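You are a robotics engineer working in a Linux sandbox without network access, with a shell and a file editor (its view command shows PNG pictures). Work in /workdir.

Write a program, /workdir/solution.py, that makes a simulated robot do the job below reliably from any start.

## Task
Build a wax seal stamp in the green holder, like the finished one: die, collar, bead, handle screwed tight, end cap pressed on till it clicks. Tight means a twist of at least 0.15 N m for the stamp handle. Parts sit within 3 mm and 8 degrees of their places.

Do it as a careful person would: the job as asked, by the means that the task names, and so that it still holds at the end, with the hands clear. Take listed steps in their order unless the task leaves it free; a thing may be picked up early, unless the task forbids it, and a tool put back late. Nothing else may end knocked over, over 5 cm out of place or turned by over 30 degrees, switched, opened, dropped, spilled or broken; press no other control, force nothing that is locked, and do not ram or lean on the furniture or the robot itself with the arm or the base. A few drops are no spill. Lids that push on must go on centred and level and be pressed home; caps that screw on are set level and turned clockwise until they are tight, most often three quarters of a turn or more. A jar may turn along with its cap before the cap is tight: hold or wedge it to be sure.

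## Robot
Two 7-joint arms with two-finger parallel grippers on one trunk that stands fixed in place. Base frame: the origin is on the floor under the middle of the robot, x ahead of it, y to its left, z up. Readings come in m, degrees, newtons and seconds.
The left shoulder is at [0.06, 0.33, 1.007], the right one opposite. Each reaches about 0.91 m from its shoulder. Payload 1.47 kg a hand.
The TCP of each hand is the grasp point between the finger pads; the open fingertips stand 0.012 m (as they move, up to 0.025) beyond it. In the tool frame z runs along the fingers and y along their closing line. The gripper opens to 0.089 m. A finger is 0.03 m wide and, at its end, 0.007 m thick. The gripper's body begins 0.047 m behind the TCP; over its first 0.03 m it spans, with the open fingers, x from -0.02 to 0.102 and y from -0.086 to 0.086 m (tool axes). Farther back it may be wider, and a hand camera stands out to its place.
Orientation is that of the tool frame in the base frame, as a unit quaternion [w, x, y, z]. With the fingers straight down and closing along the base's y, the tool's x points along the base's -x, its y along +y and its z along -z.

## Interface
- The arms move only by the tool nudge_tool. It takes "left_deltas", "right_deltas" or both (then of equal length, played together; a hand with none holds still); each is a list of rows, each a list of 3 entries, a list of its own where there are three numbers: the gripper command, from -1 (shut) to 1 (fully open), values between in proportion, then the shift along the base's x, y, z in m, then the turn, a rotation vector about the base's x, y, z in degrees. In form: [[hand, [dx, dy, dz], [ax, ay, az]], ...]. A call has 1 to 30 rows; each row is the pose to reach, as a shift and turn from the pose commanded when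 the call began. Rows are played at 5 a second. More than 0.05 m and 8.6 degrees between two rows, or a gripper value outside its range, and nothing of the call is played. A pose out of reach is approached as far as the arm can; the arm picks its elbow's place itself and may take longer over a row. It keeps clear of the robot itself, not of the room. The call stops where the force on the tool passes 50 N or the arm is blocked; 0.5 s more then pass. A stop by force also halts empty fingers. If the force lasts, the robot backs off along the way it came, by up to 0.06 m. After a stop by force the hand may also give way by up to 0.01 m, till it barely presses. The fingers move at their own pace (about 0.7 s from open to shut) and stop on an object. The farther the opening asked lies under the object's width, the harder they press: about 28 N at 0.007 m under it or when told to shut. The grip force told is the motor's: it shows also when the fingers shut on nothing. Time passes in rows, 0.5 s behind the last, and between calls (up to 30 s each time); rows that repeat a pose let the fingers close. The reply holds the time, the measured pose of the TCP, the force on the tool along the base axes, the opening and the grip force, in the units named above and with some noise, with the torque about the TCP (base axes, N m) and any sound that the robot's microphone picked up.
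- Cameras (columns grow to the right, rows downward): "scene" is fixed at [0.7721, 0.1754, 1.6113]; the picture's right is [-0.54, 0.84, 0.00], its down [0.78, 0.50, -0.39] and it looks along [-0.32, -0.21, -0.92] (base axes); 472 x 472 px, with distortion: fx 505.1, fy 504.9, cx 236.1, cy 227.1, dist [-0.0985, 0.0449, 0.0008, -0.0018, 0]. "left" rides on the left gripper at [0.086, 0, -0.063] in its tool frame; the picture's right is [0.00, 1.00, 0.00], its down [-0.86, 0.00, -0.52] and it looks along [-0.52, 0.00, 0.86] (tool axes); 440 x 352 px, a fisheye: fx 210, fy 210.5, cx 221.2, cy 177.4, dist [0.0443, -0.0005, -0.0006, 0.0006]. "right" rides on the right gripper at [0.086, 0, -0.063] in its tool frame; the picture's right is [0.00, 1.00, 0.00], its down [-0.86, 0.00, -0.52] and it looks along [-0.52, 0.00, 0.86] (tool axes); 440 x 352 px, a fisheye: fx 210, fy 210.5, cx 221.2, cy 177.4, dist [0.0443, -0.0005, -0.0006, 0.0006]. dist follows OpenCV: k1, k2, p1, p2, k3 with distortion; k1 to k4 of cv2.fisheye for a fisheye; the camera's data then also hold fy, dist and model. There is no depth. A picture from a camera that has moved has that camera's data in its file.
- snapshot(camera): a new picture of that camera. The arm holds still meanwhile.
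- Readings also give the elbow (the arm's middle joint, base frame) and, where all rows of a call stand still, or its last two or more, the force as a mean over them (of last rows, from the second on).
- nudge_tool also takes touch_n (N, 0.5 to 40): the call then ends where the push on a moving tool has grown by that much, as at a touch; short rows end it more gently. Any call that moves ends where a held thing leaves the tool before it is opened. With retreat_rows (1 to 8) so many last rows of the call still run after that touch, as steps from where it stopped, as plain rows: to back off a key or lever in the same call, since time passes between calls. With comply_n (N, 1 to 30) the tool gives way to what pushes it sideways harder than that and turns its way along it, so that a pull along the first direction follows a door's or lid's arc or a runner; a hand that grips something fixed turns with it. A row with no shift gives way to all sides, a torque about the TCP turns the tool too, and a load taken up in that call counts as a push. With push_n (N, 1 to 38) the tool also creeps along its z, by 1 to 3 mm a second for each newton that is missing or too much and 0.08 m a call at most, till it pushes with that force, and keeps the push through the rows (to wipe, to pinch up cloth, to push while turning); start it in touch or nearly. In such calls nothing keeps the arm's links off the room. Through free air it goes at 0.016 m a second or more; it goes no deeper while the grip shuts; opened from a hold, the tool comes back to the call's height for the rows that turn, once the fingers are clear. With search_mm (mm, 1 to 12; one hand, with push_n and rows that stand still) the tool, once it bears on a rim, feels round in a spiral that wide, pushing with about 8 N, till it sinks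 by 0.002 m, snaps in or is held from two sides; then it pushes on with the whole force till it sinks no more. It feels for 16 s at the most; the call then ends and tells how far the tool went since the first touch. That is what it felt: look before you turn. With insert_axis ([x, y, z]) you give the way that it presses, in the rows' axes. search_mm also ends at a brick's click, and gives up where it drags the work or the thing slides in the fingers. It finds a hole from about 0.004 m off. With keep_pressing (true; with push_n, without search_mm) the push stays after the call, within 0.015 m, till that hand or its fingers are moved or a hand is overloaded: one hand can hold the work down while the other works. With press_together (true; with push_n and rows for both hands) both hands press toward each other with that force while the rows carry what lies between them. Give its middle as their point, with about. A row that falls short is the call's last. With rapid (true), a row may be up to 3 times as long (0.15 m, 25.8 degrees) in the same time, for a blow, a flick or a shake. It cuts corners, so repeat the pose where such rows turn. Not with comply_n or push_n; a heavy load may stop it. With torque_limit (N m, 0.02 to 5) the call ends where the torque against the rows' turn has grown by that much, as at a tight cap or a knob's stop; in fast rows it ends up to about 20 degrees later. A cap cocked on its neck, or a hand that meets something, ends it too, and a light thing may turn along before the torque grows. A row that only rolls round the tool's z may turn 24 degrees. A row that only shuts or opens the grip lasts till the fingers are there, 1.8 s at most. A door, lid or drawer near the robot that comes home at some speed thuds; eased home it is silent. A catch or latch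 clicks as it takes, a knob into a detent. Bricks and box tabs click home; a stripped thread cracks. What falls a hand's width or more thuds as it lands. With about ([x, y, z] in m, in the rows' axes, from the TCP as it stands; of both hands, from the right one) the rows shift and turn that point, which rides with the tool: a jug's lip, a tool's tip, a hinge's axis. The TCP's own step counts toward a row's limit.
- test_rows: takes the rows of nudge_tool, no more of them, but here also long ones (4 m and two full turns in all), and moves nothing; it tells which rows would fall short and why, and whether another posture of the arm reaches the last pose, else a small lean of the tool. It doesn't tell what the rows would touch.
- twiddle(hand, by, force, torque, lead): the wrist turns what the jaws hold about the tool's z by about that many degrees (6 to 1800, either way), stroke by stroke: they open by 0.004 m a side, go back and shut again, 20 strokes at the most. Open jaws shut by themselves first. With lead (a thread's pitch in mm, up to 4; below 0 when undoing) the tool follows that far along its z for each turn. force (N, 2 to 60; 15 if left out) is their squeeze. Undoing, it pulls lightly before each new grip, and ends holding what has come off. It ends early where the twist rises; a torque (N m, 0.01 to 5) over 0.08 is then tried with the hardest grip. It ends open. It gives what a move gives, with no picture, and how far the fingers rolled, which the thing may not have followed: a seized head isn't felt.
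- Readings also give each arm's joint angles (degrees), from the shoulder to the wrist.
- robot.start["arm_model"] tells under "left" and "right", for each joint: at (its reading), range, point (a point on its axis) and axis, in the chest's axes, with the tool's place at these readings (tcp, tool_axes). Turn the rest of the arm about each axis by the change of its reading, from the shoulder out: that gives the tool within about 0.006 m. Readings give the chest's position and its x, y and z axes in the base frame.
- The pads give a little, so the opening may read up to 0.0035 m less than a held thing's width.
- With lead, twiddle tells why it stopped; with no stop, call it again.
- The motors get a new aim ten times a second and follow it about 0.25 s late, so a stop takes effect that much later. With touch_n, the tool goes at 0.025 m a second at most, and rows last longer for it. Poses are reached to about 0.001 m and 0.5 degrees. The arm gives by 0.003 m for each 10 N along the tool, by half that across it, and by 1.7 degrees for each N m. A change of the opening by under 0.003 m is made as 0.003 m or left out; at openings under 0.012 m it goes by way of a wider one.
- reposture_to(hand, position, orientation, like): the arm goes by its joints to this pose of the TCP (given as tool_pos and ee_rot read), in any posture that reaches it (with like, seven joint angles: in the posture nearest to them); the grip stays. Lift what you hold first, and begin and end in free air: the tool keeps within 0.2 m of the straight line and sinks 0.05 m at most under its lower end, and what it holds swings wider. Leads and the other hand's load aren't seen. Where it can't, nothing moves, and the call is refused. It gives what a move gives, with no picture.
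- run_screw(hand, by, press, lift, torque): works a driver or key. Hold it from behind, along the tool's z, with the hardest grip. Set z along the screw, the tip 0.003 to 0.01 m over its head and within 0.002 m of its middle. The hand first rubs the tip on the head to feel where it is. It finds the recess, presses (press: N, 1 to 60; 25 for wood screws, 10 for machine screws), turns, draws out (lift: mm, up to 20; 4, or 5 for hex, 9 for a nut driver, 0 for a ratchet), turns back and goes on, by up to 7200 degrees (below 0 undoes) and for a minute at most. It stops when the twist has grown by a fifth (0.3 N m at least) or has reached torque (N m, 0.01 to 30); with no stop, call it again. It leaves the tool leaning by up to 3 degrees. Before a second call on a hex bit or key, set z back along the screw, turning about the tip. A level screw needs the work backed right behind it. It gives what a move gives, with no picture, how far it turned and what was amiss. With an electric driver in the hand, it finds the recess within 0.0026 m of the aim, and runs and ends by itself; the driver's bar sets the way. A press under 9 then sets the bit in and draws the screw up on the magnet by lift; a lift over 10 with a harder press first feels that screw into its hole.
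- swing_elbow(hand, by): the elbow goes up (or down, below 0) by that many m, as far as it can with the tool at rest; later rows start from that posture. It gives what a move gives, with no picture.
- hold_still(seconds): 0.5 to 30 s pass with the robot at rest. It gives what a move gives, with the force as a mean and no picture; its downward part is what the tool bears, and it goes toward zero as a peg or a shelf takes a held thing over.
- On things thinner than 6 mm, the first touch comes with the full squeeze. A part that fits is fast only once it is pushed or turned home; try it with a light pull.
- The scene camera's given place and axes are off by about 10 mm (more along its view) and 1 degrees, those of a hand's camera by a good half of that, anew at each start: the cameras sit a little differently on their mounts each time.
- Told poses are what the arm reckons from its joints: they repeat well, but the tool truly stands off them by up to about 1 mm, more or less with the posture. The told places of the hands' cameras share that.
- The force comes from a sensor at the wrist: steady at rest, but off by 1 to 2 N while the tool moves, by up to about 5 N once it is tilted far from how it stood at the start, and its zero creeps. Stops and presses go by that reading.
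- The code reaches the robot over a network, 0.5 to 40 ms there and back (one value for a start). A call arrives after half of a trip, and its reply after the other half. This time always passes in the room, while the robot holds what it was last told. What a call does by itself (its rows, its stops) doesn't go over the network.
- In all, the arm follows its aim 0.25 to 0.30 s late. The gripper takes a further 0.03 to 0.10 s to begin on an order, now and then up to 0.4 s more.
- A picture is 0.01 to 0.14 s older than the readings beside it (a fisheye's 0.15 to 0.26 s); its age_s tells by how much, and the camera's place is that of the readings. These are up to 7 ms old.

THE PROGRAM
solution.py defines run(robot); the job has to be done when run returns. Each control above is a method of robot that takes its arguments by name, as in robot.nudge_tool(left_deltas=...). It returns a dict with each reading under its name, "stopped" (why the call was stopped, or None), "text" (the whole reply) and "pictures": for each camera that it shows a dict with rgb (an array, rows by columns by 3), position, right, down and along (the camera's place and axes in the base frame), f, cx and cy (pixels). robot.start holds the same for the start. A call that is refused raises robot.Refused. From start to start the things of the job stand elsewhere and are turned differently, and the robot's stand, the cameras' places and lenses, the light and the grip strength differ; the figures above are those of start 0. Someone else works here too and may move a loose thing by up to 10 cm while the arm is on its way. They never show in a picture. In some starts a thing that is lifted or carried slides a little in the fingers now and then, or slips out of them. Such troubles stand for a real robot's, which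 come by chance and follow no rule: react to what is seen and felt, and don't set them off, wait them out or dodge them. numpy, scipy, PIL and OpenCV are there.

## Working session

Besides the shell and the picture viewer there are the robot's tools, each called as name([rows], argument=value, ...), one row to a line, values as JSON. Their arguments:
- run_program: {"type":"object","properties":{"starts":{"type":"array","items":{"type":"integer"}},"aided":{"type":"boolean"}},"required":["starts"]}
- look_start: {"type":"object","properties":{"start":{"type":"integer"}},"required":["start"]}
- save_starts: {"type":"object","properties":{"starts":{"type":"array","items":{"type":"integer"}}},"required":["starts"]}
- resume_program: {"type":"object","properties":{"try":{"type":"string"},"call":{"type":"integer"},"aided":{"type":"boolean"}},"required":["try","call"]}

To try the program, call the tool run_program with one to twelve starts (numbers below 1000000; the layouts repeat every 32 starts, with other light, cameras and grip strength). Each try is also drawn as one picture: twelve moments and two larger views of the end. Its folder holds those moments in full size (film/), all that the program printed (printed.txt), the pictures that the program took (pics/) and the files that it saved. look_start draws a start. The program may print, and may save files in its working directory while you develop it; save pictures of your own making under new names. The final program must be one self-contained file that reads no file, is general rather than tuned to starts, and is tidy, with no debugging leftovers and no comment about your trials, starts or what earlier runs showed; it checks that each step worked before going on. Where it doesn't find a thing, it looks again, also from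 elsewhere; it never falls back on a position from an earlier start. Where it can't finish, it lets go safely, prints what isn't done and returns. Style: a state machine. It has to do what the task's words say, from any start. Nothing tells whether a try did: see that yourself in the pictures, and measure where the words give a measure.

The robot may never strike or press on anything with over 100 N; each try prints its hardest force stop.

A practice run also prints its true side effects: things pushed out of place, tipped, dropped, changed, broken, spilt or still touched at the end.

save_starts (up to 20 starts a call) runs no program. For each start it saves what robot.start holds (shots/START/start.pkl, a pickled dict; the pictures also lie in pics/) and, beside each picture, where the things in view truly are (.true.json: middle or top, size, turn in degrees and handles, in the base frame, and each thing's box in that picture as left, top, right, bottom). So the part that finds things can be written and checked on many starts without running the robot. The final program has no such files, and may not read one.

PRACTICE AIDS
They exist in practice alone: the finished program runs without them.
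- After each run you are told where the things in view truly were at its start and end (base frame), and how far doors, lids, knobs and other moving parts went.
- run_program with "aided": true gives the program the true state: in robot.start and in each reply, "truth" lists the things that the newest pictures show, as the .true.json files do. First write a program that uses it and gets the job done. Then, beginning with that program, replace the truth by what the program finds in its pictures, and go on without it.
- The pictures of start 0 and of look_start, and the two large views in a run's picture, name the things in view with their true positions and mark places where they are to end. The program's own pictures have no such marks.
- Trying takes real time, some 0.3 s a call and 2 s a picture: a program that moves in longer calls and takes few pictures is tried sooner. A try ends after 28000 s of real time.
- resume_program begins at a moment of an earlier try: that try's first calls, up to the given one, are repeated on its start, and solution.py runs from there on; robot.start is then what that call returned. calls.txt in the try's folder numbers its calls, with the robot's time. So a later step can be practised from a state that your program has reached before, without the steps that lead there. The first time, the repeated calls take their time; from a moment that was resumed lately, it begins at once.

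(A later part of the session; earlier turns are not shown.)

```bash
cd /workdir; cat src/c_vision.py
```

```text
# ---------------------------------------------------------------- vision

def ramp(x, low, high):
    return np.clip((x - low) / (high - low), 0, 1)


class View:
    """One picture of a hand camera. `mount` is that camera's correction, shared by all its views."""

    def __init__(self, picture, mount, tool, opening):
        u, _, vt = np.linalg.svd(np.array([picture["right"], picture["down"], picture["along"]], float).T)
        self.told = pose(picture["position"], u @ vt)
        self.mount, self.tool, self.opening = mount, tool, opening
        self.focal = np.array([picture["f"], picture["fy"]])
        self.centre = np.array([picture["cx"], picture["cy"]])
        self.lens = np.r_[picture["dist"][3::-1], 1.0]
        self.rgb = np.asarray(picture["rgb"], np.float32)
        self.light, self.colours = self.classify()
        self.colours["beneath"] = np.maximum(self.colours["brass"], self.colours["green"])

    @property
    def camera(self):
        return self.told @ pose(self.mount[:3], turn(self.mount[3:]))

    def project(self, points):
        q = apply(inverse(self.camera), points)
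        r = np.hypot(q[..., 0], q[..., 1]) + 1e-12
        angle = np.arctan2(r, q[..., 2])
        return q[..., :2] * (angle * np.polyval(self.lens, angle ** 2) / r)[..., None] * self.focal + self.centre

    @staticmethod
    def sample(image, uv, how=cv2.INTER_LINEAR):
        grid = uv.reshape(len(uv), -1, 2).astype(np.float32)
        values = cv2.remap(image, grid, None, how, borderMode=cv2.BORDER_REPLICATE)
        return values.reshape(uv.shape[:-1] + image.shape[2:])

    def classify(self):
        """Each pixel's log brightness and how well it fits each material; the commonest grey is taken as white."""
        log = np.log(cv2.GaussianBlur(self.rgb, (0, 0), 0.6) + 8)
        red, light, blue = log[..., 0] - log[..., 1], log[..., 1].copy(), log[..., 2] - log[..., 1]
        grey = (np.hypot(red, blue) < 0.18) & (self.rgb[..., 1] > 45) & (self.rgb[..., 1] < 220)
        if grey.any():
            red, light, blue = (channel - np.median(channel[grey]) for channel in (red, light, blue))
        busy = cv2.morphologyEx(light, cv2.MORPH_GRADIENT, np.ones((3, 3)))
        tint = ndimage.maximum_filter(np.hypot(red, blue), 3)
        return light, {
                "green": ramp(-red - blue, 0.06, 0.16) * ramp(-red, 0.02, 0.08) * ramp(-blue, -0.16, -0.1),
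                "blue": ramp(blue - red, 0.2, 0.5) * ramp(blue, 0.08, 0.16),
                "brass": ramp(-blue - 1.75 * red, 0.03, 0.18) * ramp(red, -0.08, -0.02) * ramp(-blue, 0.15, 0.35),
                "brown": ramp(red, 0.12, 0.25) * ramp(1.4 * red + blue, -0.03, 0.08),
                "steel": ramp(busy, 0.12, 0.5) * ramp(-tint, -0.4, -0.25),
                "table": ramp(-np.hypot(red, blue), -0.16, -0.1) * ramp(light, -0.7, -0.5) * ramp(-light, -0.45, -0.3)}

    def shows(self, points, margin=MM):
        """Which points lie in the picture and are not behind the robot's own fingers."""
        uv = self.project(points)
        size = np.array(self.rgb.shape[1::-1])
        framed = ((uv > 4) & (uv < size - [5, 28])).all(-1) & (np.linalg.norm(uv - self.centre, axis=-1) < 228)
        back = inverse(self.tool)
        eye, ends = apply(back, self.camera[:3, 3]), apply(back, points)
        low, high = gripper_boxes(self.opening)[:, :8]
        for corner_a, corner_b in zip(low - margin, high + margin):
            a, b = (corner_a - eye) / (ends - eye + 1e-12), (corner_b - eye) / (ends - eye + 1e-12)
            framed &= np.minimum(a, b).max(-1).clip(0) > np.maximum(a, b).min(-1).clip(None, 1)
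        return framed


class Outline:
    """The part of a thing's outline that one view can see, with its course in the picture."""

    def __init__(self, thing, view, others=()):
        eye = view.camera[:3, 3]
        rows, colours = thing.outline(eye)
        rows, colours = (a[view.shows(rows[:, :3])] for a in (rows, colours))
        ray = unit(eye - rows[:, :3])
        march = rows[:, None, :3] + ray[:, None] * np.arange(MM, 0.09, MM)[:, None]
        clear = ~thing.holds(march, -0.3 * MM).any(1)
        for other in others:
            if other is not thing and np.linalg.norm(other.middle - thing.middle) < 0.12:
                clear &= ~other.holds(march, -0.3 * MM if other.name == "holder" else 0.7 * MM).any(1)
        rows, ray, self.colour = rows[clear], ray[clear], colours[clear]
        self.points, kind = rows[:, :3], rows[:, 9]
        self.uv = view.project(self.points)
        self.jacobian = jacobian = np.stack([view.project(self.points + d) - self.uv for d in np.eye(3) * 1e-5], -1) / 1e-5
        self.along = unit(np.einsum("nij,nj->ni", jacobian, rows[:, 3:6]))
        self.across = self.along[:, ::-1] * [1, -1]
        self.slope = np.einsum("ni,nij->nj", self.across, jacobian)
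        sign = np.where((self.slope * rows[:, 6:9]).sum(1) < 0, -1, 1)[:, None]
        self.across, self.slope = self.across * sign, self.slope * sign
        beside = self.points + unit(self.slope) * 1.5 * MM
        behind = beside[:, None] - ray[:, None] * np.arange(0, 0.06, 2 * MM)[:, None]
        self.outer = (kind == RIM) & ~thing.holds(behind).any(1)
        self.telling = self.outer | ((self.colour == "steel") & (kind == BORE))
        self.trust = np.where(self.outer | (kind == BORE), 1.0, 0.4)
        self.view = view

    def border(self, inside, outside):
        """How much each point's material ends between two places of the picture (one row of places per point).

        Steel has no colour of its own: what counts for it is a step in brightness that is sharper than a
        shadow's, or the beginning of the brass or green beneath it.
        """
        values, view = np.zeros(inside.shape[:-1]), self.view
        for colour in set(self.colour):
            mine = self.colour == colour
            inner, outer = inside[mine], outside[mine]
            if colour == "steel":
                a, b, c, d = (view.sample(view.light, inner * (1 - s) + outer * s) for s in (0, 1, 1.25, 2.25))
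                beneath = view.sample(view.colours["beneath"], outer) - view.sample(view.colours["beneath"], inner)
                values[mine] = np.maximum(ramp(np.abs(a - b) - np.abs(c - d), 0.03, 0.18), beneath)
            else:
                values[mine] = view.sample(view.colours[colour], inner) - view.sample(view.colours[colour], outer)
        return values

    def contrast(self, shifts, spread):
        """For each shift of the thing: how well the picture shows a border all along its outline."""
        uv = self.uv[:, None] + np.einsum("nij,kj->nki", self.jacobian, shifts)
        pixels = np.where(self.colour == "steel", 1.0, (np.linalg.norm(self.slope, axis=1) * spread).clip(1.5))
        step = (self.across * pixels[:, None])[:, None]
        return self.border(uv - step, uv + step)[self.telling].mean(0)

    def edges(self, reach):
        """For each point: how many pixels outward the nearest fitting edge lies, and its weight."""
        ticks = np.arange(-reach - 2, reach + 2.01, 0.25)
        line = self.uv[:, None] + self.across[:, None] * ticks[:, None]
        rgb = np.mean([self.view.sample(self.view.rgb, line + k * self.along[:, None], cv2.INTER_CUBIC)
                       for k in (-1, 0, 1)], 0)
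        strength = np.linalg.norm(rgb[:, 10:-6] - rgb[:, 6:-10], axis=-1)
        leaving = self.border(line[:, :-16], line[:, 16:]).clip(0)
        fitting = np.where(self.telling[:, None], leaving + (0.15 if reach < 4 else 0), 1.0 if reach < 4 else 0)
        ticks, point = ticks[8:-8], np.arange(len(line))
        best = (np.sqrt(strength) * fitting * np.exp(-0.5 * (ticks / reach) ** 2)).argmax(1)
        near = (best[:, None] + np.arange(-4, 5)).clip(0, len(ticks) - 1)
        peak = strength[point[:, None], near]
        peak = (peak - 0.6 * peak.max(1, keepdims=True)).clip(0) + 1e-9
        weight = ramp(strength[point, best], 4, 20) * fitting[point, best].clip(0, 1) * self.trust
        return (ticks[near] * peak).sum(1) / peak.sum(1), weight


WORK_X, WORK_Y, CELL = (0.40, 0.92), (-0.6, 0.6), 3 * MM
# For each thing: its telltale colour, the height on its axis where that shows, and the size of the patch, in mm.
TELLTALE = {"holder": ("green", 20, 85), "sample": ("brass", 98, 26), "die": ("brass", 8, 25),
            "collar": ("steel", 9, 16), "bead": ("blue", 8, 25), "handle": ("brown", 41, 32), "cap": ("brass", 8, 25)}
# The tilts of its axis at which each thing can come to rest.
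PITCHES = {"holder": (0,), "sample": (0,), "die": (0, 90, 104), "collar": (0, 90), "bead": (0, 90), "handle": (82, 0),
           "cap": (0, 90)}
ON_TABLE = np.diag([0.03, 0.03, 0, 0, 0, 1.0])
MOUNT_SPREAD = np.diag([0.006] * 3 + [0.012] * 3)


def fit(freedom, views, others=(), reaches=(5, 3, 2, 2), mounts=()):
    """Moves things, and the given camera mounts, till their outlines lie on the pictures' edges.

    `freedom` maps each thing to a matrix whose columns are the motions (shift, rotation vector) that
    it may well have made.
    """
    things = list(freedom)
    total = np.zeros(6 * (len(things) + len(mounts)))
    for k, mount in enumerate(mounts, len(things)):
        total[6 * k:6 * k + 6] = np.linalg.solve(MOUNT_SPREAD, mount)
    for reach in reaches:
        slopes, misses, weights = [np.zeros((0, len(total)))], [[]], [[]]
        for view in views:
            camera = view.camera
            for i, thing in enumerate(things):
                line = Outline(thing, view, others)
                if not len(line.points):
                    continue
                J = np.zeros((len(line.points), len(total)))
                J[:, 6 * i:6 * i + 6] = np.c_[line.slope, np.cross(line.points - thing.middle, line.slope)] @ freedom[thing]
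                for k, mount in enumerate(mounts, len(things)):
                    if mount is view.mount:
                        swing = np.cross(line.points - camera[:3, 3], line.slope)
                        J[:, 6 * k:6 * k + 6] = -np.c_[line.slope @ camera[:3, :3], swing @ camera[:3, :3]] @ MOUNT_SPREAD
                miss, weight = line.edges(reach)
                slopes.append(J), misses.append(miss), weights.append(weight)
        J, miss, weight = np.vstack(slopes), np.concatenate(misses), np.concatenate(weights)
        step = np.zeros(len(total))
        for scale in np.geomspace(reach, max(0.4, reach / 5), 6):
            w = weight / (1 + ((miss - J @ step) / scale) ** 2)
            step = np.linalg.solve(J.T @ (J * w[:, None]) + np.eye(len(step)), J.T @ (w * miss) - total)
        total += step
        for thing, part in zip(things, step.reshape(-1, 6)):
            motion, middle = freedom[thing] @ part, thing.middle
            thing.pose = pose(middle + motion[:3], turn(motion[3:])) @ shifted(thing.pose, -middle)
        for mount, part in zip(mounts, step.reshape(-1, 6)[len(things):]):
            mount += MOUNT_SPREAD @ part


def likeness(thing, views, others=(), shifts=np.zeros((1, 3))):
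    """From 0 to 1 for each shift: how well the views show the thing there. NaN if none could show it."""
    total, weight = np.zeros(len(shifts)), 0.0
    for view in views:
        line = Outline(thing, view, others)
        if line.telling.sum() >= 8:
            w = line.telling.sum() * np.linalg.norm(line.slope, axis=1).mean()
            total += w * line.contrast(shifts, (5 if thing.name == "holder" else 1.6) * MM)
            weight += w
    return total / weight if weight else total + np.nan


def resting(thing, place, yaw, pitch):
    """The pose of a thing at rest with its telltale over `place`, whose z is that of the support."""
    R = euler(yaw, pitch)
    x, y, _ = R @ UP * TELLTALE[thing.name][1] * MM
    return pose(place - [x, y, (thing.points @ R[2]).min() if pitch else 0.0], R)


class Table:
    """The table top as a grid of places, with each one's distance from the edge and the clutter."""

    def __init__(self, views):
        x, y = np.meshgrid(np.arange(*WORK_X, CELL), np.arange(*WORK_Y, CELL))
        self.grid = np.dstack([x, y, np.full_like(x, TABLE)])
        seen = np.array([v.shows(self.grid, 3 * MM) for v in views])
        bare = np.array([v.sample(v.colours["table"], v.project(self.grid)) for v in views])
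        top = ndimage.binary_fill_holes((bare * seen).sum(0) > 0.55 * seen.sum(0).clip(1))
        self.room = self.depth(top)
        self.usable = self.depth(ndimage.distance_transform_edt(~top) * CELL < 0.05) > 0.058
        roomy = self.room[::6, ::6] > 0.035
        self.bare = self.grid[::6, ::6][roomy], self.room[::6, ::6][roomy]

    @staticmethod
    def depth(region):
        return ndimage.distance_transform_edt(np.pad(region, 1))[1:-1, 1:-1] * CELL

    def room_at(self, places):
        return ndimage.map_coordinates(self.room, (places - self.grid[0, 0]).T[1::-1] / CELL, order=1)

    def around(self, place, radius):
        return self.usable & (np.linalg.norm((self.grid - place)[..., :2], axis=-1) < radius)

    def support(self, others):
        """The grid, raised where the holder stands on it."""
        grid = self.grid.copy()
        for holder in (t for t in others if t.name == "holder"):
            for (block, _), margin in zip(holder.solids, (0, 5 * MM)):
                under = np.abs(apply(inverse(holder.pose), grid)[..., :2]).max(-1) < block.half[0] + margin
                grid[under, 2] = TABLE + block.middle[2] + block.half[2]
        return grid


def candidates(thing, pitch, views, table, others, region):
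    """The places in a region of the table where the views agree on the thing's telltale colour."""
    colour, along, size = TELLTALE[thing.name]
    height = apply(resting(thing, UP * 0, 0, pitch), UP * along * MM)[2]
    grid = table.support(others) + UP * height
    total, weight = np.zeros((2,) + grid.shape[:2])
    for view in views:
        ray = view.camera[:3, 3] - grid
        w = view.shows(grid, 3 * MM) * (unit(ray)[..., 2] / np.linalg.norm(ray, axis=-1) * 0.3) ** 2
        total += w * view.sample(view.colours[colour], view.project(grid))
        weight += w
    fused = total / (weight + 0.05)
    response = ndimage.gaussian_filter(fused, size / 12) - ndimage.gaussian_filter(fused, size / 4)
    peaks = (response == ndimage.maximum_filter(response, 7)) & (response > 0.05) & region
    places = grid[peaks][np.argsort(-response[peaks])]
    return [p - UP * height for p in places if not any(o.holds(p, 3 * MM) for o in others)][:5]


def reversed_cap(cap, view):
    """Whether the view shows the smooth underside where the cap's engraved top should be, or the other way round."""
    top = (view.camera[:3, 3] - cap.middle) @ cap.pose[:3, 2] > 0
    angle = np.linspace(0, 2 * np.pi, 48)[:, None]
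    ring = np.dstack([np.cos(angle), np.sin(angle), 0 * angle]) * np.arange(7.5, 11.1, 0.5)[:, None] * MM
    points = apply(cap.pose, ring + UP * cap.height * top)
    light = view.sample(view.light, view.project(points))
    rough = np.median(np.abs(light - ndimage.uniform_filter(light, (5, 8))))
    print("   rough", round(float(rough), 3))
    return (rough > 0.03) != top


def glitter(thing, views):
    """From 0 to 1: whether the thing's middle is as bright and restless as steel, unlike a shadow or a dark corner."""
    core = apply(thing.pose, thing.points) * 0.5 + thing.middle * 0.5
    busy = np.mean([v.sample(v.colours["steel"], v.project(core)).mean() for v in views])
    light = np.mean([np.percentile(v.sample(v.light, v.project(core)), 80) for v in views])
    return ramp(busy, 0.1, 0.3) * ramp(light, -1.0, -0.6)


def settle(name, pitch, place, views, others):
    """Turns and shifts a thing that rests near a place till it fits the views best: (likeness, thing)."""
    ticks = np.arange(-6, 7) * {"holder": 2.5, "collar": 1.0}.get(name, 1.3) * MM
    shifts = np.array([[x, y, 0] for x in ticks for y in ticks])
    thing, trials, fits = Thing(name), [], [(0.0, 0, None)]
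    for yaw in range(0, (360 if thing.height > 0.02 else 180) if pitch else 90 if thing.square else 1, 10):
        thing.pose = resting(thing, place, yaw, pitch)
        scores = np.nan_to_num(likeness(thing, views[:3], others, shifts))
        trials.append((scores.max(), yaw, shifted(thing.pose, shifts[scores.argmax()])))
    for score, yaw, thing.pose in sorted(trials)[-3 if name == "collar" else -1:]:
        if score > 0.15:
            fit({thing: ON_TABLE}, views, others, reaches=(1.5, 1.5) if name == "collar" else (4, 3, 2))
            if not any(o.holds(apply(thing.pose, thing.points), -3 * MM).any() for o in others):
                score = np.nan_to_num(likeness(thing, views, others)[0]) * (glitter(thing, views) if name == "collar" else 1)
                fits.append((score, yaw + 1, thing.pose))
    score, _, thing.pose = max(fits)
    return score, thing


def find(name, views, table, others, region):
    """The best fitting pose of a thing at rest in a region of the table: (likeness, thing)."""
    found = [(0.0, None)]
    for pitch in PITCHES[name]:
        for place in candidates(Thing(name), pitch, views, table, others, region):
            close = sorted((v for v in views if v.shows(place[None] + UP * 0.01, 8 * MM)[0]),
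                           key=lambda v: np.linalg.norm(v.camera[:3, 3] - place))
            if len(close) > 1:
                found.append(settle(name, pitch, place, close[:5], others))
    return max(found, key=lambda f: f[0])
```

```bash
cd /workdir; cat src/d_arm.py src/e_plan.py
```

```text
# ---------------------------------------------------------------- arms

FULL_OPENING = 0.089
ARM_LENGTH, WRIST_BEHIND, WRIST_ASIDE = 0.649, 0.247, 0.076
EASY_POSTURE = [0, -20, 0, 125, 0, 75, 0]
CAMERA = np.array([0.086, 0, -0.063])
CRUISE = TABLE + 0.175
THREAD_PITCH = 1.25


class Trouble(Exception):
    """A step didn't go as it was meant to."""


class Arm:
    """One arm with its gripper and camera. `readings` is shared by both arms."""

    def __init__(self, robot, readings, name, side):
        self.robot, self.readings, self.name, self.side = robot, readings, name, side
        self.shoulder = np.add(readings["chest position"], readings["arm_model"][name]["point"][0])
        self.home = pose([0.40, 0.42 * side, 1.03], hand_rotation(0))
        self.mount, self.offset = np.zeros(6), np.zeros(3)
        self.opening, self.commanded, self.sounds = FULL_OPENING, self.pose, ""

    @property
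    def pose(self):
        """The measured tool pose, shifted to agree with the told place of the camera."""
        w, x, y, z = self.readings[self.name + "_ee_rot"]
        return pose(self.offset + self.readings[self.name + "_tool_pos"], Rotation.from_quat([x, y, z, w]).as_matrix())

    @property
    def width(self):
        return self.readings[self.name + "_grip_width"]

    @property
    def force(self):
        return np.array(self.readings[self.name + "_force"])

    def call(self, control, goal=None, **arguments):
        """Runs a control that moves the arm, and keeps track of the pose that is then commanded."""
        reply = getattr(self.robot, control)(**arguments)
        self.readings.update(reply)
        self.sounds += reply.get("heard") or ""
        arrived = goal is not None and not reply["stopped"] and np.less(gap(self.pose, goal), (2 * MM, 1)).all()
        self.commanded = goal if arrived else self.pose
        return reply

    def look(self):
        picture = self.robot.snapshot(camera=self.name)["pictures"][self.name]
        change = picture["position"] - apply(self.pose, CAMERA)
        self.offset, self.commanded = self.offset + change, shifted(self.commanded, change)
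        return View(picture, self.mount, self.pose, self.width)

    def slack(self, T):
        """How much farther the arm could stretch at this tool pose."""
        x, y, z = apply(inverse(T), self.shoulder) + UP * WRIST_BEHIND
        return ARM_LENGTH - np.hypot(np.hypot(x, y) - WRIST_ASIDE, z)

    def within_reach(self, T, slack):
        """The pose, drawn in toward the shoulder till the arm has that much slack."""
        inward = unit((self.shoulder - T[:3, 3]) * [1, 1, 0])
        for _ in range(150):
            if self.slack(T) >= slack:
                break
            T = shifted(T, inward * 2 * MM)
        return T

    def outward(self, point):
        return bearing(point - self.shoulder)

    def angles(self, T):
        """Heading, tilt and lean, the heading counted so that it never passes the shoulder's side."""
        angles, outward = hand_angles(T), self.outward(T[:3, 3])
        angles[0] = outward + wrap(angles[0] - outward)
        return angles

    def route(self, goal):
        """Poses that lead up, over everything and down to the goal, drawn in where out of reach."""
        start = self.commanded
        a, b = self.angles(start), self.angles(goal)
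        way = []
        for s in np.linspace(0, 1, int(np.abs(b - a).max() / 30) + 2):
            T = pose(start[:3, 3] * (1 - s) + goal[:3, 3] * s, hand_rotation(*(a + s * (b - a))))
            T[2, 3] = max(T[2, 3], CRUISE)
            way.append(self.within_reach(T, min(0.008, self.slack(start), self.slack(goal)) - 1e-4))
        return way + [goal]

    def rows(self, poses):
        start, rows, before = self.commanded, [], np.zeros(3)
        for T in poses:
            vector = Rotation.from_matrix(T[:3, :3] @ start[:3, :3].T).as_rotvec(degrees=True)
            before = min(vector, vector - 360 * unit(vector), key=lambda v: np.linalg.norm(v - before))
            rows.append([2 * self.opening / FULL_OPENING - 1, (T[:3, 3] - start[:3, 3]).tolist(), before.tolist()])
        return {self.name + "_deltas": rows}

    def can_follow(self, way):
        return "would fall short" not in self.robot.test_rows(**self.rows(way))["text"]

    def follow(self, way, step=0.03, rest=3, **guard):
        """Moves through the poses. Returns the last reply, whose "stopped" tells why it ended early."""
        poses, here, heading = [], self.commanded, np.zeros(3)
        for T in way:
            course = T[:3, 3] - here[:3, 3]
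            if poses and unit(course) @ heading < 0.7:
                poses.append(here)
            poses += between(here, T, step)
            here, heading = T, unit(course)
        poses += [here] * rest
        while poses:
            count = len(poses) if len(poses) <= 30 else min(30, len(poses) - rest - 1)
            if np.any(np.greater(gap(self.commanded, poses[0]), (0.045, 8.4))):
                raise Trouble("the %s arm fell short of its way" % self.name)
            reply = self.call("nudge_tool", poses[count - 1], **self.rows(poses[:count]), **guard)
            poses = [] if reply["stopped"] else poses[count:]
        return reply

    def go(self, way, step=0.03):
        """Moves through free air and checks that the hand has arrived."""
        reply = self.follow(way, step)
        distance, angle = gap(self.pose, way[-1])
        if reply["stopped"] or distance > 0.004 or angle > 2:
            raise Trouble(reply["stopped"] or "the %s arm fell short" % self.name)

    def feel(self, T, force, step=MM):
        """Moves toward the pose till the tool meets `force`. Returns the reply."""
        course = unit((T - self.commanded)[:3, 3])
        reply = self.follow([T], step, rest=1, touch_n=force)
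        if "row's line" in (reply["stopped"] or ""):
            self.commanded = shifted(T, course * (course @ (self.pose - T)[:3, 3]))
        return reply

    def grip(self, opening):
        self.opening = float(np.clip(opening, 0, FULL_OPENING))
        self.follow([self.commanded], rest=2)

    def twiddle(self, degrees, torque):
        """Turns the handle on its thread. Returns how far, and whether the twist rose to `torque`."""
        reply = self.call("twiddle", hand=self.name, by=degrees, force=15, torque=torque,
                          lead=float(np.copysign(THREAD_PITCH, degrees)))
        self.opening = self.width
        print("   twiddle", degrees, torque, reply["fingers rolled"], bool(reply["stopped"]), round(self.pose[2, 3], 4))
        return reply["fingers rolled"], "twist" in (reply["stopped"] or "")

    @property
    def parked(self):
        return gap(self.pose, self.home)[0] < 0.01

    def go_home(self):
        """Parks the arm at its own side, in an easy posture."""
        if not self.parked:
            self.follow(self.route(self.home))
        if np.abs(np.subtract(self.readings[self.name + "_joint angles"], EASY_POSTURE)).max() > 50:
            self.reposture()

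    def reposture(self):
        x, y, z, w = Rotation.from_matrix(self.home[:3, :3]).as_quat()
        self.call("reposture_to", hand=self.name, position=self.home[:3, 3].tolist(),
                  orientation=[w, x, y, z], like=EASY_POSTURE)

# ---------------------------------------------------------------- planning

# For each part, in mm: the height on its axis where the pads take it, its width there, and how far
# the fingertips may reach past that point.
HOLDS = {"die": (36, 7.4, 13), "collar": (6.5, 20.5, 6), "bead": (6.8, 25.6, 6), "handle": (44.5, 31.6, 16.5),
         "cap": (6.2, 26.3, 6)}
LYING_DIE_HOLD, INVERTED_CAP_HOLD, HANDLE_FOOT_HOLD = (6.3, 24.2, 6), (1.5, 26.3, 6), (10, 21.2, 10)
# The height above the table at which each part first meets the work, and at which it comes to rest.
ENTRY = {"die": 26.8 * MM, "collar": 71 * MM, "bead": 71 * MM, "handle": 71 * MM, "cap": 118 * MM}
REST = dict(SEAT, handle=65 * MM, cap=113.3 * MM)
HOVER, HEADROOM = 35 * MM, 11 * MM
VIEW_GAP, VIEW_BACK = 18 * MM, 10 * MM
HEADINGS = np.arange(-135, 136, 15)

Plan = namedtuple("Plan", "arm grasp place aim")


def obstacle_points(things):
    """Points on the things, with all the room beneath them filled in."""
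    points = [apply(t.pose, t.points) for t in things]
    points += [p - UP * drop for t, p in zip(things, points) if t.height > 0.05 for drop in (0.02, 0.04)]
    return np.vstack(points + [np.zeros((1, 3))])


def box_distance(points, T, low, high):
    local = apply(inverse(T), points)[:, None]
    return np.linalg.norm(np.maximum(low - local, local - high).clip(0), axis=-1).min()


def lowest(T, low, high):
    """The height of the lowest corner of boxes that are given in the frame T."""
    return T[2, 3] + np.minimum(low * T[2, :3], high * T[2, :3]).sum(-1).min()


def lift_over(points, T, low, high):
    """How far boxes, given in the frame T, must rise to pass over the table and the points."""
    local = apply(inverse(T), points)[:, None]
    a, b = (low - HEADROOM - local) / (T[2, :3] + 1e-9), (high + HEADROOM - local) / (T[2, :3] + 1e-9)
    enter, leave = np.minimum(a, b).max(-1), np.maximum(a, b).min(-1)
    return np.max(-enter[enter < leave], initial=TABLE + HEADROOM - lowest(T, low, high))


def strain(arm, T, opening, obstacles):
    """How awkward a tool pose is for an arm; infinite if it is out of reach or would touch something."""
    slack = arm.slack(T)
    twist = abs(arm.angles(T)[0] - arm.outward(T[:3, 3]))
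    if slack < 0.5 * MM or twist > 140:
        return np.inf
    low, high = gripper_boxes(opening)
    if lowest(T, low[4:], high[4:]) < TABLE + 8 * MM:
        return np.inf
    room = box_distance(obstacles, T, low, high)
    if room < 3 * MM:
        return np.inf
    return (twist / 100) ** 2 + 2 * ramp(-slack, -0.03, 0) ** 2 + 6 * ramp(-room, -0.022, 0) ** 2


class Grasp(namedtuple("Grasp", "heading tilt lean aside flat height width past")):
    """A way to take a thing: the hand's angles, and where on the pads and on the thing it is held.

    A flat grasp can move a lying thing, but can't raise it.
    """

    @property
    def opening(self):
        return self.width + 16 * MM

    def pose(self, thing):
        """The tool pose that takes the thing with the fingertips just clear of its support, or None."""
        R = turn(np.radians(self.lean) * thing.pose[:3, 2]) @ hand_rotation(self.heading, self.tilt)
        T = pose(apply(thing.pose, UP * self.height) - R @ [self.aside, 0, fingertip(self.width) - self.past], R)
        low, high = np.hstack([gripper_boxes(w)[:, :4] for w in (self.width, self.opening)])
        support = apply(thing.pose, thing.points)[:, 2].min()
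        back = max(0.0, support + 1.5 * MM - lowest(T, low, high)) / -R[2, 2]
        return shifted(T, -R[:, 2] * back) if self.past - back > 2 * MM else None


def hold_on(thing):
    hold = LYING_DIE_HOLD if thing.name == "die" and thing.lying else HOLDS[thing.name]
    return np.array(INVERTED_CAP_HOLD if thing.inverted else hold) * MM


def grasps(thing, arm):
    """All the ways to take a thing, as (cost, grasp)."""
    axis, slants = bearing(thing.pose[:3, 2]), range(-45, 46, 5)
    if thing.lying:
        holds = [(False, hold_on(thing))] + [(True, np.array(HANDLE_FOOT_HOLD) * MM)] * (thing.name == "handle")
        ways = [(flat + abs(lean) / 8 + (t / 40) ** 2, axis + h, t, lean, flat, hold)
                for flat, hold in holds for h in (0, 180) for t in slants for lean in (0, -10, 10, -20, 20)]
        ways += [(1.5 + (t / 40) ** 2, axis + h, t, 0, True, (thing.height / 2, thing.height, 13 * MM))
                 for h in (-90, 90) for t in slants]
    else:
        ways = [(t / 12 + (t / 20) ** 2, arm.outward(thing.middle) + h, t, 0, False, hold_on(thing))
                for h in HEADINGS for t in ((0, 8, 15, 20, 25, 30) if thing.upright else (-22, 0, 15, 30))]
    for cost, heading, tilt, lean, flat, hold in ways:
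        squat = hold[0] < 7 * MM
        aside = -np.clip(0.42 * tilt + (0 if thing.upright else 6), -11, 11) * MM if squat else 0.0
        yield cost, Grasp(heading, tilt, lean, aside, flat, *hold)
        for edge in (-11 * MM, 11 * MM) if squat and not lean else ():
            yield cost + 2, Grasp(heading, tilt, lean, edge, flat, *hold)


def slant(hold):
    """The tilt of the tool at which a thing, held at the pose `hold` in the tool frame, is upright."""
    return np.degrees(np.arctan2(hold[0, 2], -hold[2, 2]))


def placing_pose(hold, foot, heading, tilt=None):
    """The tool pose that brings a held thing's foot to `foot`, upright unless a tilt is given."""
    R = hand_rotation(heading, slant(hold) if tilt is None else tilt)
    return pose(foot - R @ hold[:3, 3], R)


def square_heading(hold, holder, heading):
    """The heading nearest to the given one at which the held die lines up with the pocket."""
    die = placing_pose(hold, UP, heading) @ hold
    return heading + wrap(bearing(holder.pose[:3, 0]) - bearing(die[:3, 0]), 90)


class Planner:
    """Plans how one part is taken and where it goes: onto the stamp if it can, else a step toward that."""

    def __init__(self, job, thing):
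        self.job, self.thing, self.holder = job, thing, job.things["holder"]
        self.all = obstacle_points(job.others(thing.name))
        self.loose = obstacle_points([t for t in job.others(thing.name) if t.name not in ("holder", "stamp")])
        self.known, self.free = {}, []

    def strain(self, arm, grasp, T, obstacles, lift=HOVER):
        """The strain of a pose that is reached from `lift` above."""
        key = (arm.name, grasp.width, T.round(3).tobytes())
            clear = arm.slack(shifted(T, UP * lift)) > 0.5 * MM
            self.known[key] = strain(arm, T, grasp.opening, obstacles) if clear else np.inf

    def picks(self):
        """The grasps that can be made, as (cost, arm, grasp, hold), the best first."""
        found, underside = [], apply(self.thing.pose, self.thing.points)[:, 2].min()
        around = self.all[self.all[:, 2] > underside + MM]
        for arm in self.job.arms:
            for cost, grasp in grasps(self.thing, arm):
                T = grasp.pose(self.thing)
                if T is not None:
                    found.append((cost + self.strain(arm, grasp, T, around), arm, grasp, inverse(T) @ self.thing.pose))
        return sorted((f for f in found if f[0] < np.inf), key=lambda f: f[0])

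    def spots(self, shoulder=None):
        """Free places on the way to the holder, well in from the edge and in reach of a shoulder, as (cost, place)."""
        places, room = self.job.table.bare
        free = np.linalg.norm(places[:, None, :2] - self.all[:, :2], axis=-1).min(1)
        reach = 0 * free if shoulder is None else np.linalg.norm((places - shoulder)[:, :2], axis=1)
        way = sum(np.linalg.norm(places - t.middle, axis=1) for t in (self.thing, self.holder))
        cost = (4 * ramp(-room, -0.1, -0.035) ** 2 + 4 * ramp(-free, -0.08, -0.03) ** 2 + 2 * ramp(reach, 0.67, 0.7)
                + 14 * way)
        chosen = []
        for i in np.argsort(cost):
            if free[i] > 0.035 and reach[i] < 0.7 and all(np.linalg.norm(places[i] - p) > 0.045 for _, p in chosen):
                chosen.append((cost[i], places[i]))
        return chosen[:14]

    def mount(self, arm, grasp, hold):
        """Tool poses that put the thing on the stamp, each with its cost."""
        name = self.thing.name
        if name != self.job.due or not self.thing.upright or (name == "handle" and grasp.tilt):
            return
        foot = self.holder.pose[:3, 3] + UP * REST[name]
        headings = arm.outward(foot) + HEADINGS
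        if name == "die":
            headings = {round(square_heading(hold, self.holder, h), 1) for h in headings}
        for heading in headings:
            T = placing_pose(hold, foot, heading)
            yield self.strain(arm, grasp, T, self.loose, ENTRY[name] + VIEW_GAP - REST[name]), T

    def stand(self, arm, grasp, hold):
        """Tool poses that stand the thing up; a squat one is let go leaning, and drops onto its foot."""
        wanted, tall = slant(hold), self.thing.name == "handle"
        tilt = np.clip(wanted, -50, 62) if tall else np.clip(wanted, -30, 52)
        if grasp.flat or abs(wanted - tilt) > (0 if tall else 40):
            return
        for cost, T in self.on_table(arm, grasp, hold, tilt):
            yield cost + (tilt / 40) ** 2, T

    def lay(self, arm, grasp, hold):
        """Tool poses that lay the thing on its side, placed and turned so that it can be stood up from there."""
        if self.thing.upright:
            return
        laid = Thing(self.thing.name)
        for cost, T in self.on_table(arm, grasp, hold, grasp.tilt + (84 if self.thing.inverted and grasp.tilt < 0 else 0)):
            laid.pose = T @ hold
            yield cost + self.prospect(laid), T

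    def prospect(self, laid):
        """The strain of the grasp with which a laid thing would then be raised."""
        if laid.inverted:
            return 20
        axis, tilts = bearing(laid.pose[:3, 2]), (-25, 35) if laid.name == "handle" else (0, 25)
        ways = [Grasp(axis + flip, tilt, 0, 0, False, *hold_on(laid)) for flip, tilt in zip((0, 180), tilts)]
        poses = [(grasp, grasp.pose(laid)) for grasp in ways]
        return min([self.strain(arm, g, T, self.all) for g, T in poses if T is not None for arm in self.job.arms] + [np.inf])

    def on_table(self, arm, grasp, hold, tilt):
        """Tool poses at which the held thing, or else a fingertip, meets the table at a free place."""
        for cost, place in self.free:
            for heading in arm.outward(place) + HEADINGS[1::2]:
                T = placing_pose(hold @ pose(UP * self.thing.height / 2), place, heading, tilt)
                low = min(apply(T @ hold, self.thing.points)[:, 2].min(), lowest(T, *gripper_boxes(grasp.width)[:, :4]))
                T = shifted(T, UP * (TABLE - low))
                if self.strain(arm, grasp, T, self.all) < np.inf:
                    yield cost + self.strain(arm, grasp, T, self.all), T

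    def plans(self):
        """Plans, the best first."""
        picks = self.picks()
        for aim in (self.mount, self.stand, self.lay):
            self.free = self.spots(self.job.builder.shoulder if aim == self.stand else None)
            plans, usable = [], 0
            for cost, arm, grasp, hold in picks:
                options = sorted((o for o in aim(arm, grasp, hold) if o[0] < np.inf), key=lambda o: o[0])
                plans += [(cost + more, Plan(arm, grasp, place, aim.__name__)) for more, place in options[:3]]
                usable += bool(options)
                if usable >= (60 if aim == self.mount else 14):
                    break
            yield from (plan for _, plan in sorted(plans, key=lambda p: p[0])[:14])

    def carry_way(self, arm, grasp, hold, start, goal):
        """A short, low way for the hand and its load that keeps off other things and off the table's edge."""
        hand, load = gripper_boxes(grasp.opening), (self.thing.points.min(0)[None], self.thing.points.max(0)[None])
        a, b, ends = arm.angles(start), arm.angles(goal), np.array([start[:3, 3], goal[:3, 3]])
        slack = min(0.008, arm.slack(shifted(start, UP * 0.02)), arm.slack(goal)) - 1e-4
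        across, obstacles, ways = np.cross(unit(ends[1] - ends[0]), UP), self.all[::2], []
        count = int(max(np.linalg.norm(ends[1] - ends[0]) / 0.012, np.abs(b - a).max() / 6)) + 3
        for bulge in (0, -0.04, 0.04, -0.08, 0.08, -0.13, 0.13):
            way = []
            for s in np.linspace(0, 1, count):
                place = ends[0] + s * (ends[1] - ends[0]) + across * bulge * np.sin(np.pi * s)
                T = arm.within_reach(pose([place[0], place[1], ends[:, 2].min()], hand_rotation(*(a + s * (b - a)))), slack)
                way.append(shifted(T, UP * max(lift_over(obstacles, T, *hand), lift_over(obstacles, T @ hold, *load))))
            heights = np.array([T[2, 3] for T in way])
            heights[[0, -1]] = np.maximum(heights[[0, -1]], ends[:, 2] + [HEADROOM, 0])
            heights = ndimage.maximum_filter(heights, 3, mode="nearest")
            heights = (heights - 0.02 * np.abs(np.arange(count) - np.arange(count)[:, None])).max(1)
            way = [arm.within_reach(shifted(T, UP * (z - T[2, 3])), slack) for T, z in zip(way, heights)] + [goal]
            track = np.array([apply(T @ hold, UP * self.thing.height / 2) for T in [start] + way])
            danger = (track[1:, 2] - TABLE + 0.02) * (1 + 4 * ramp(-self.job.table.room_at(track[1:]), -0.1, 0))
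            ways.append((danger @ np.linalg.norm(np.diff(track, axis=0), axis=1), way))
        return min(ways, key=lambda w: w[0])[1]
```

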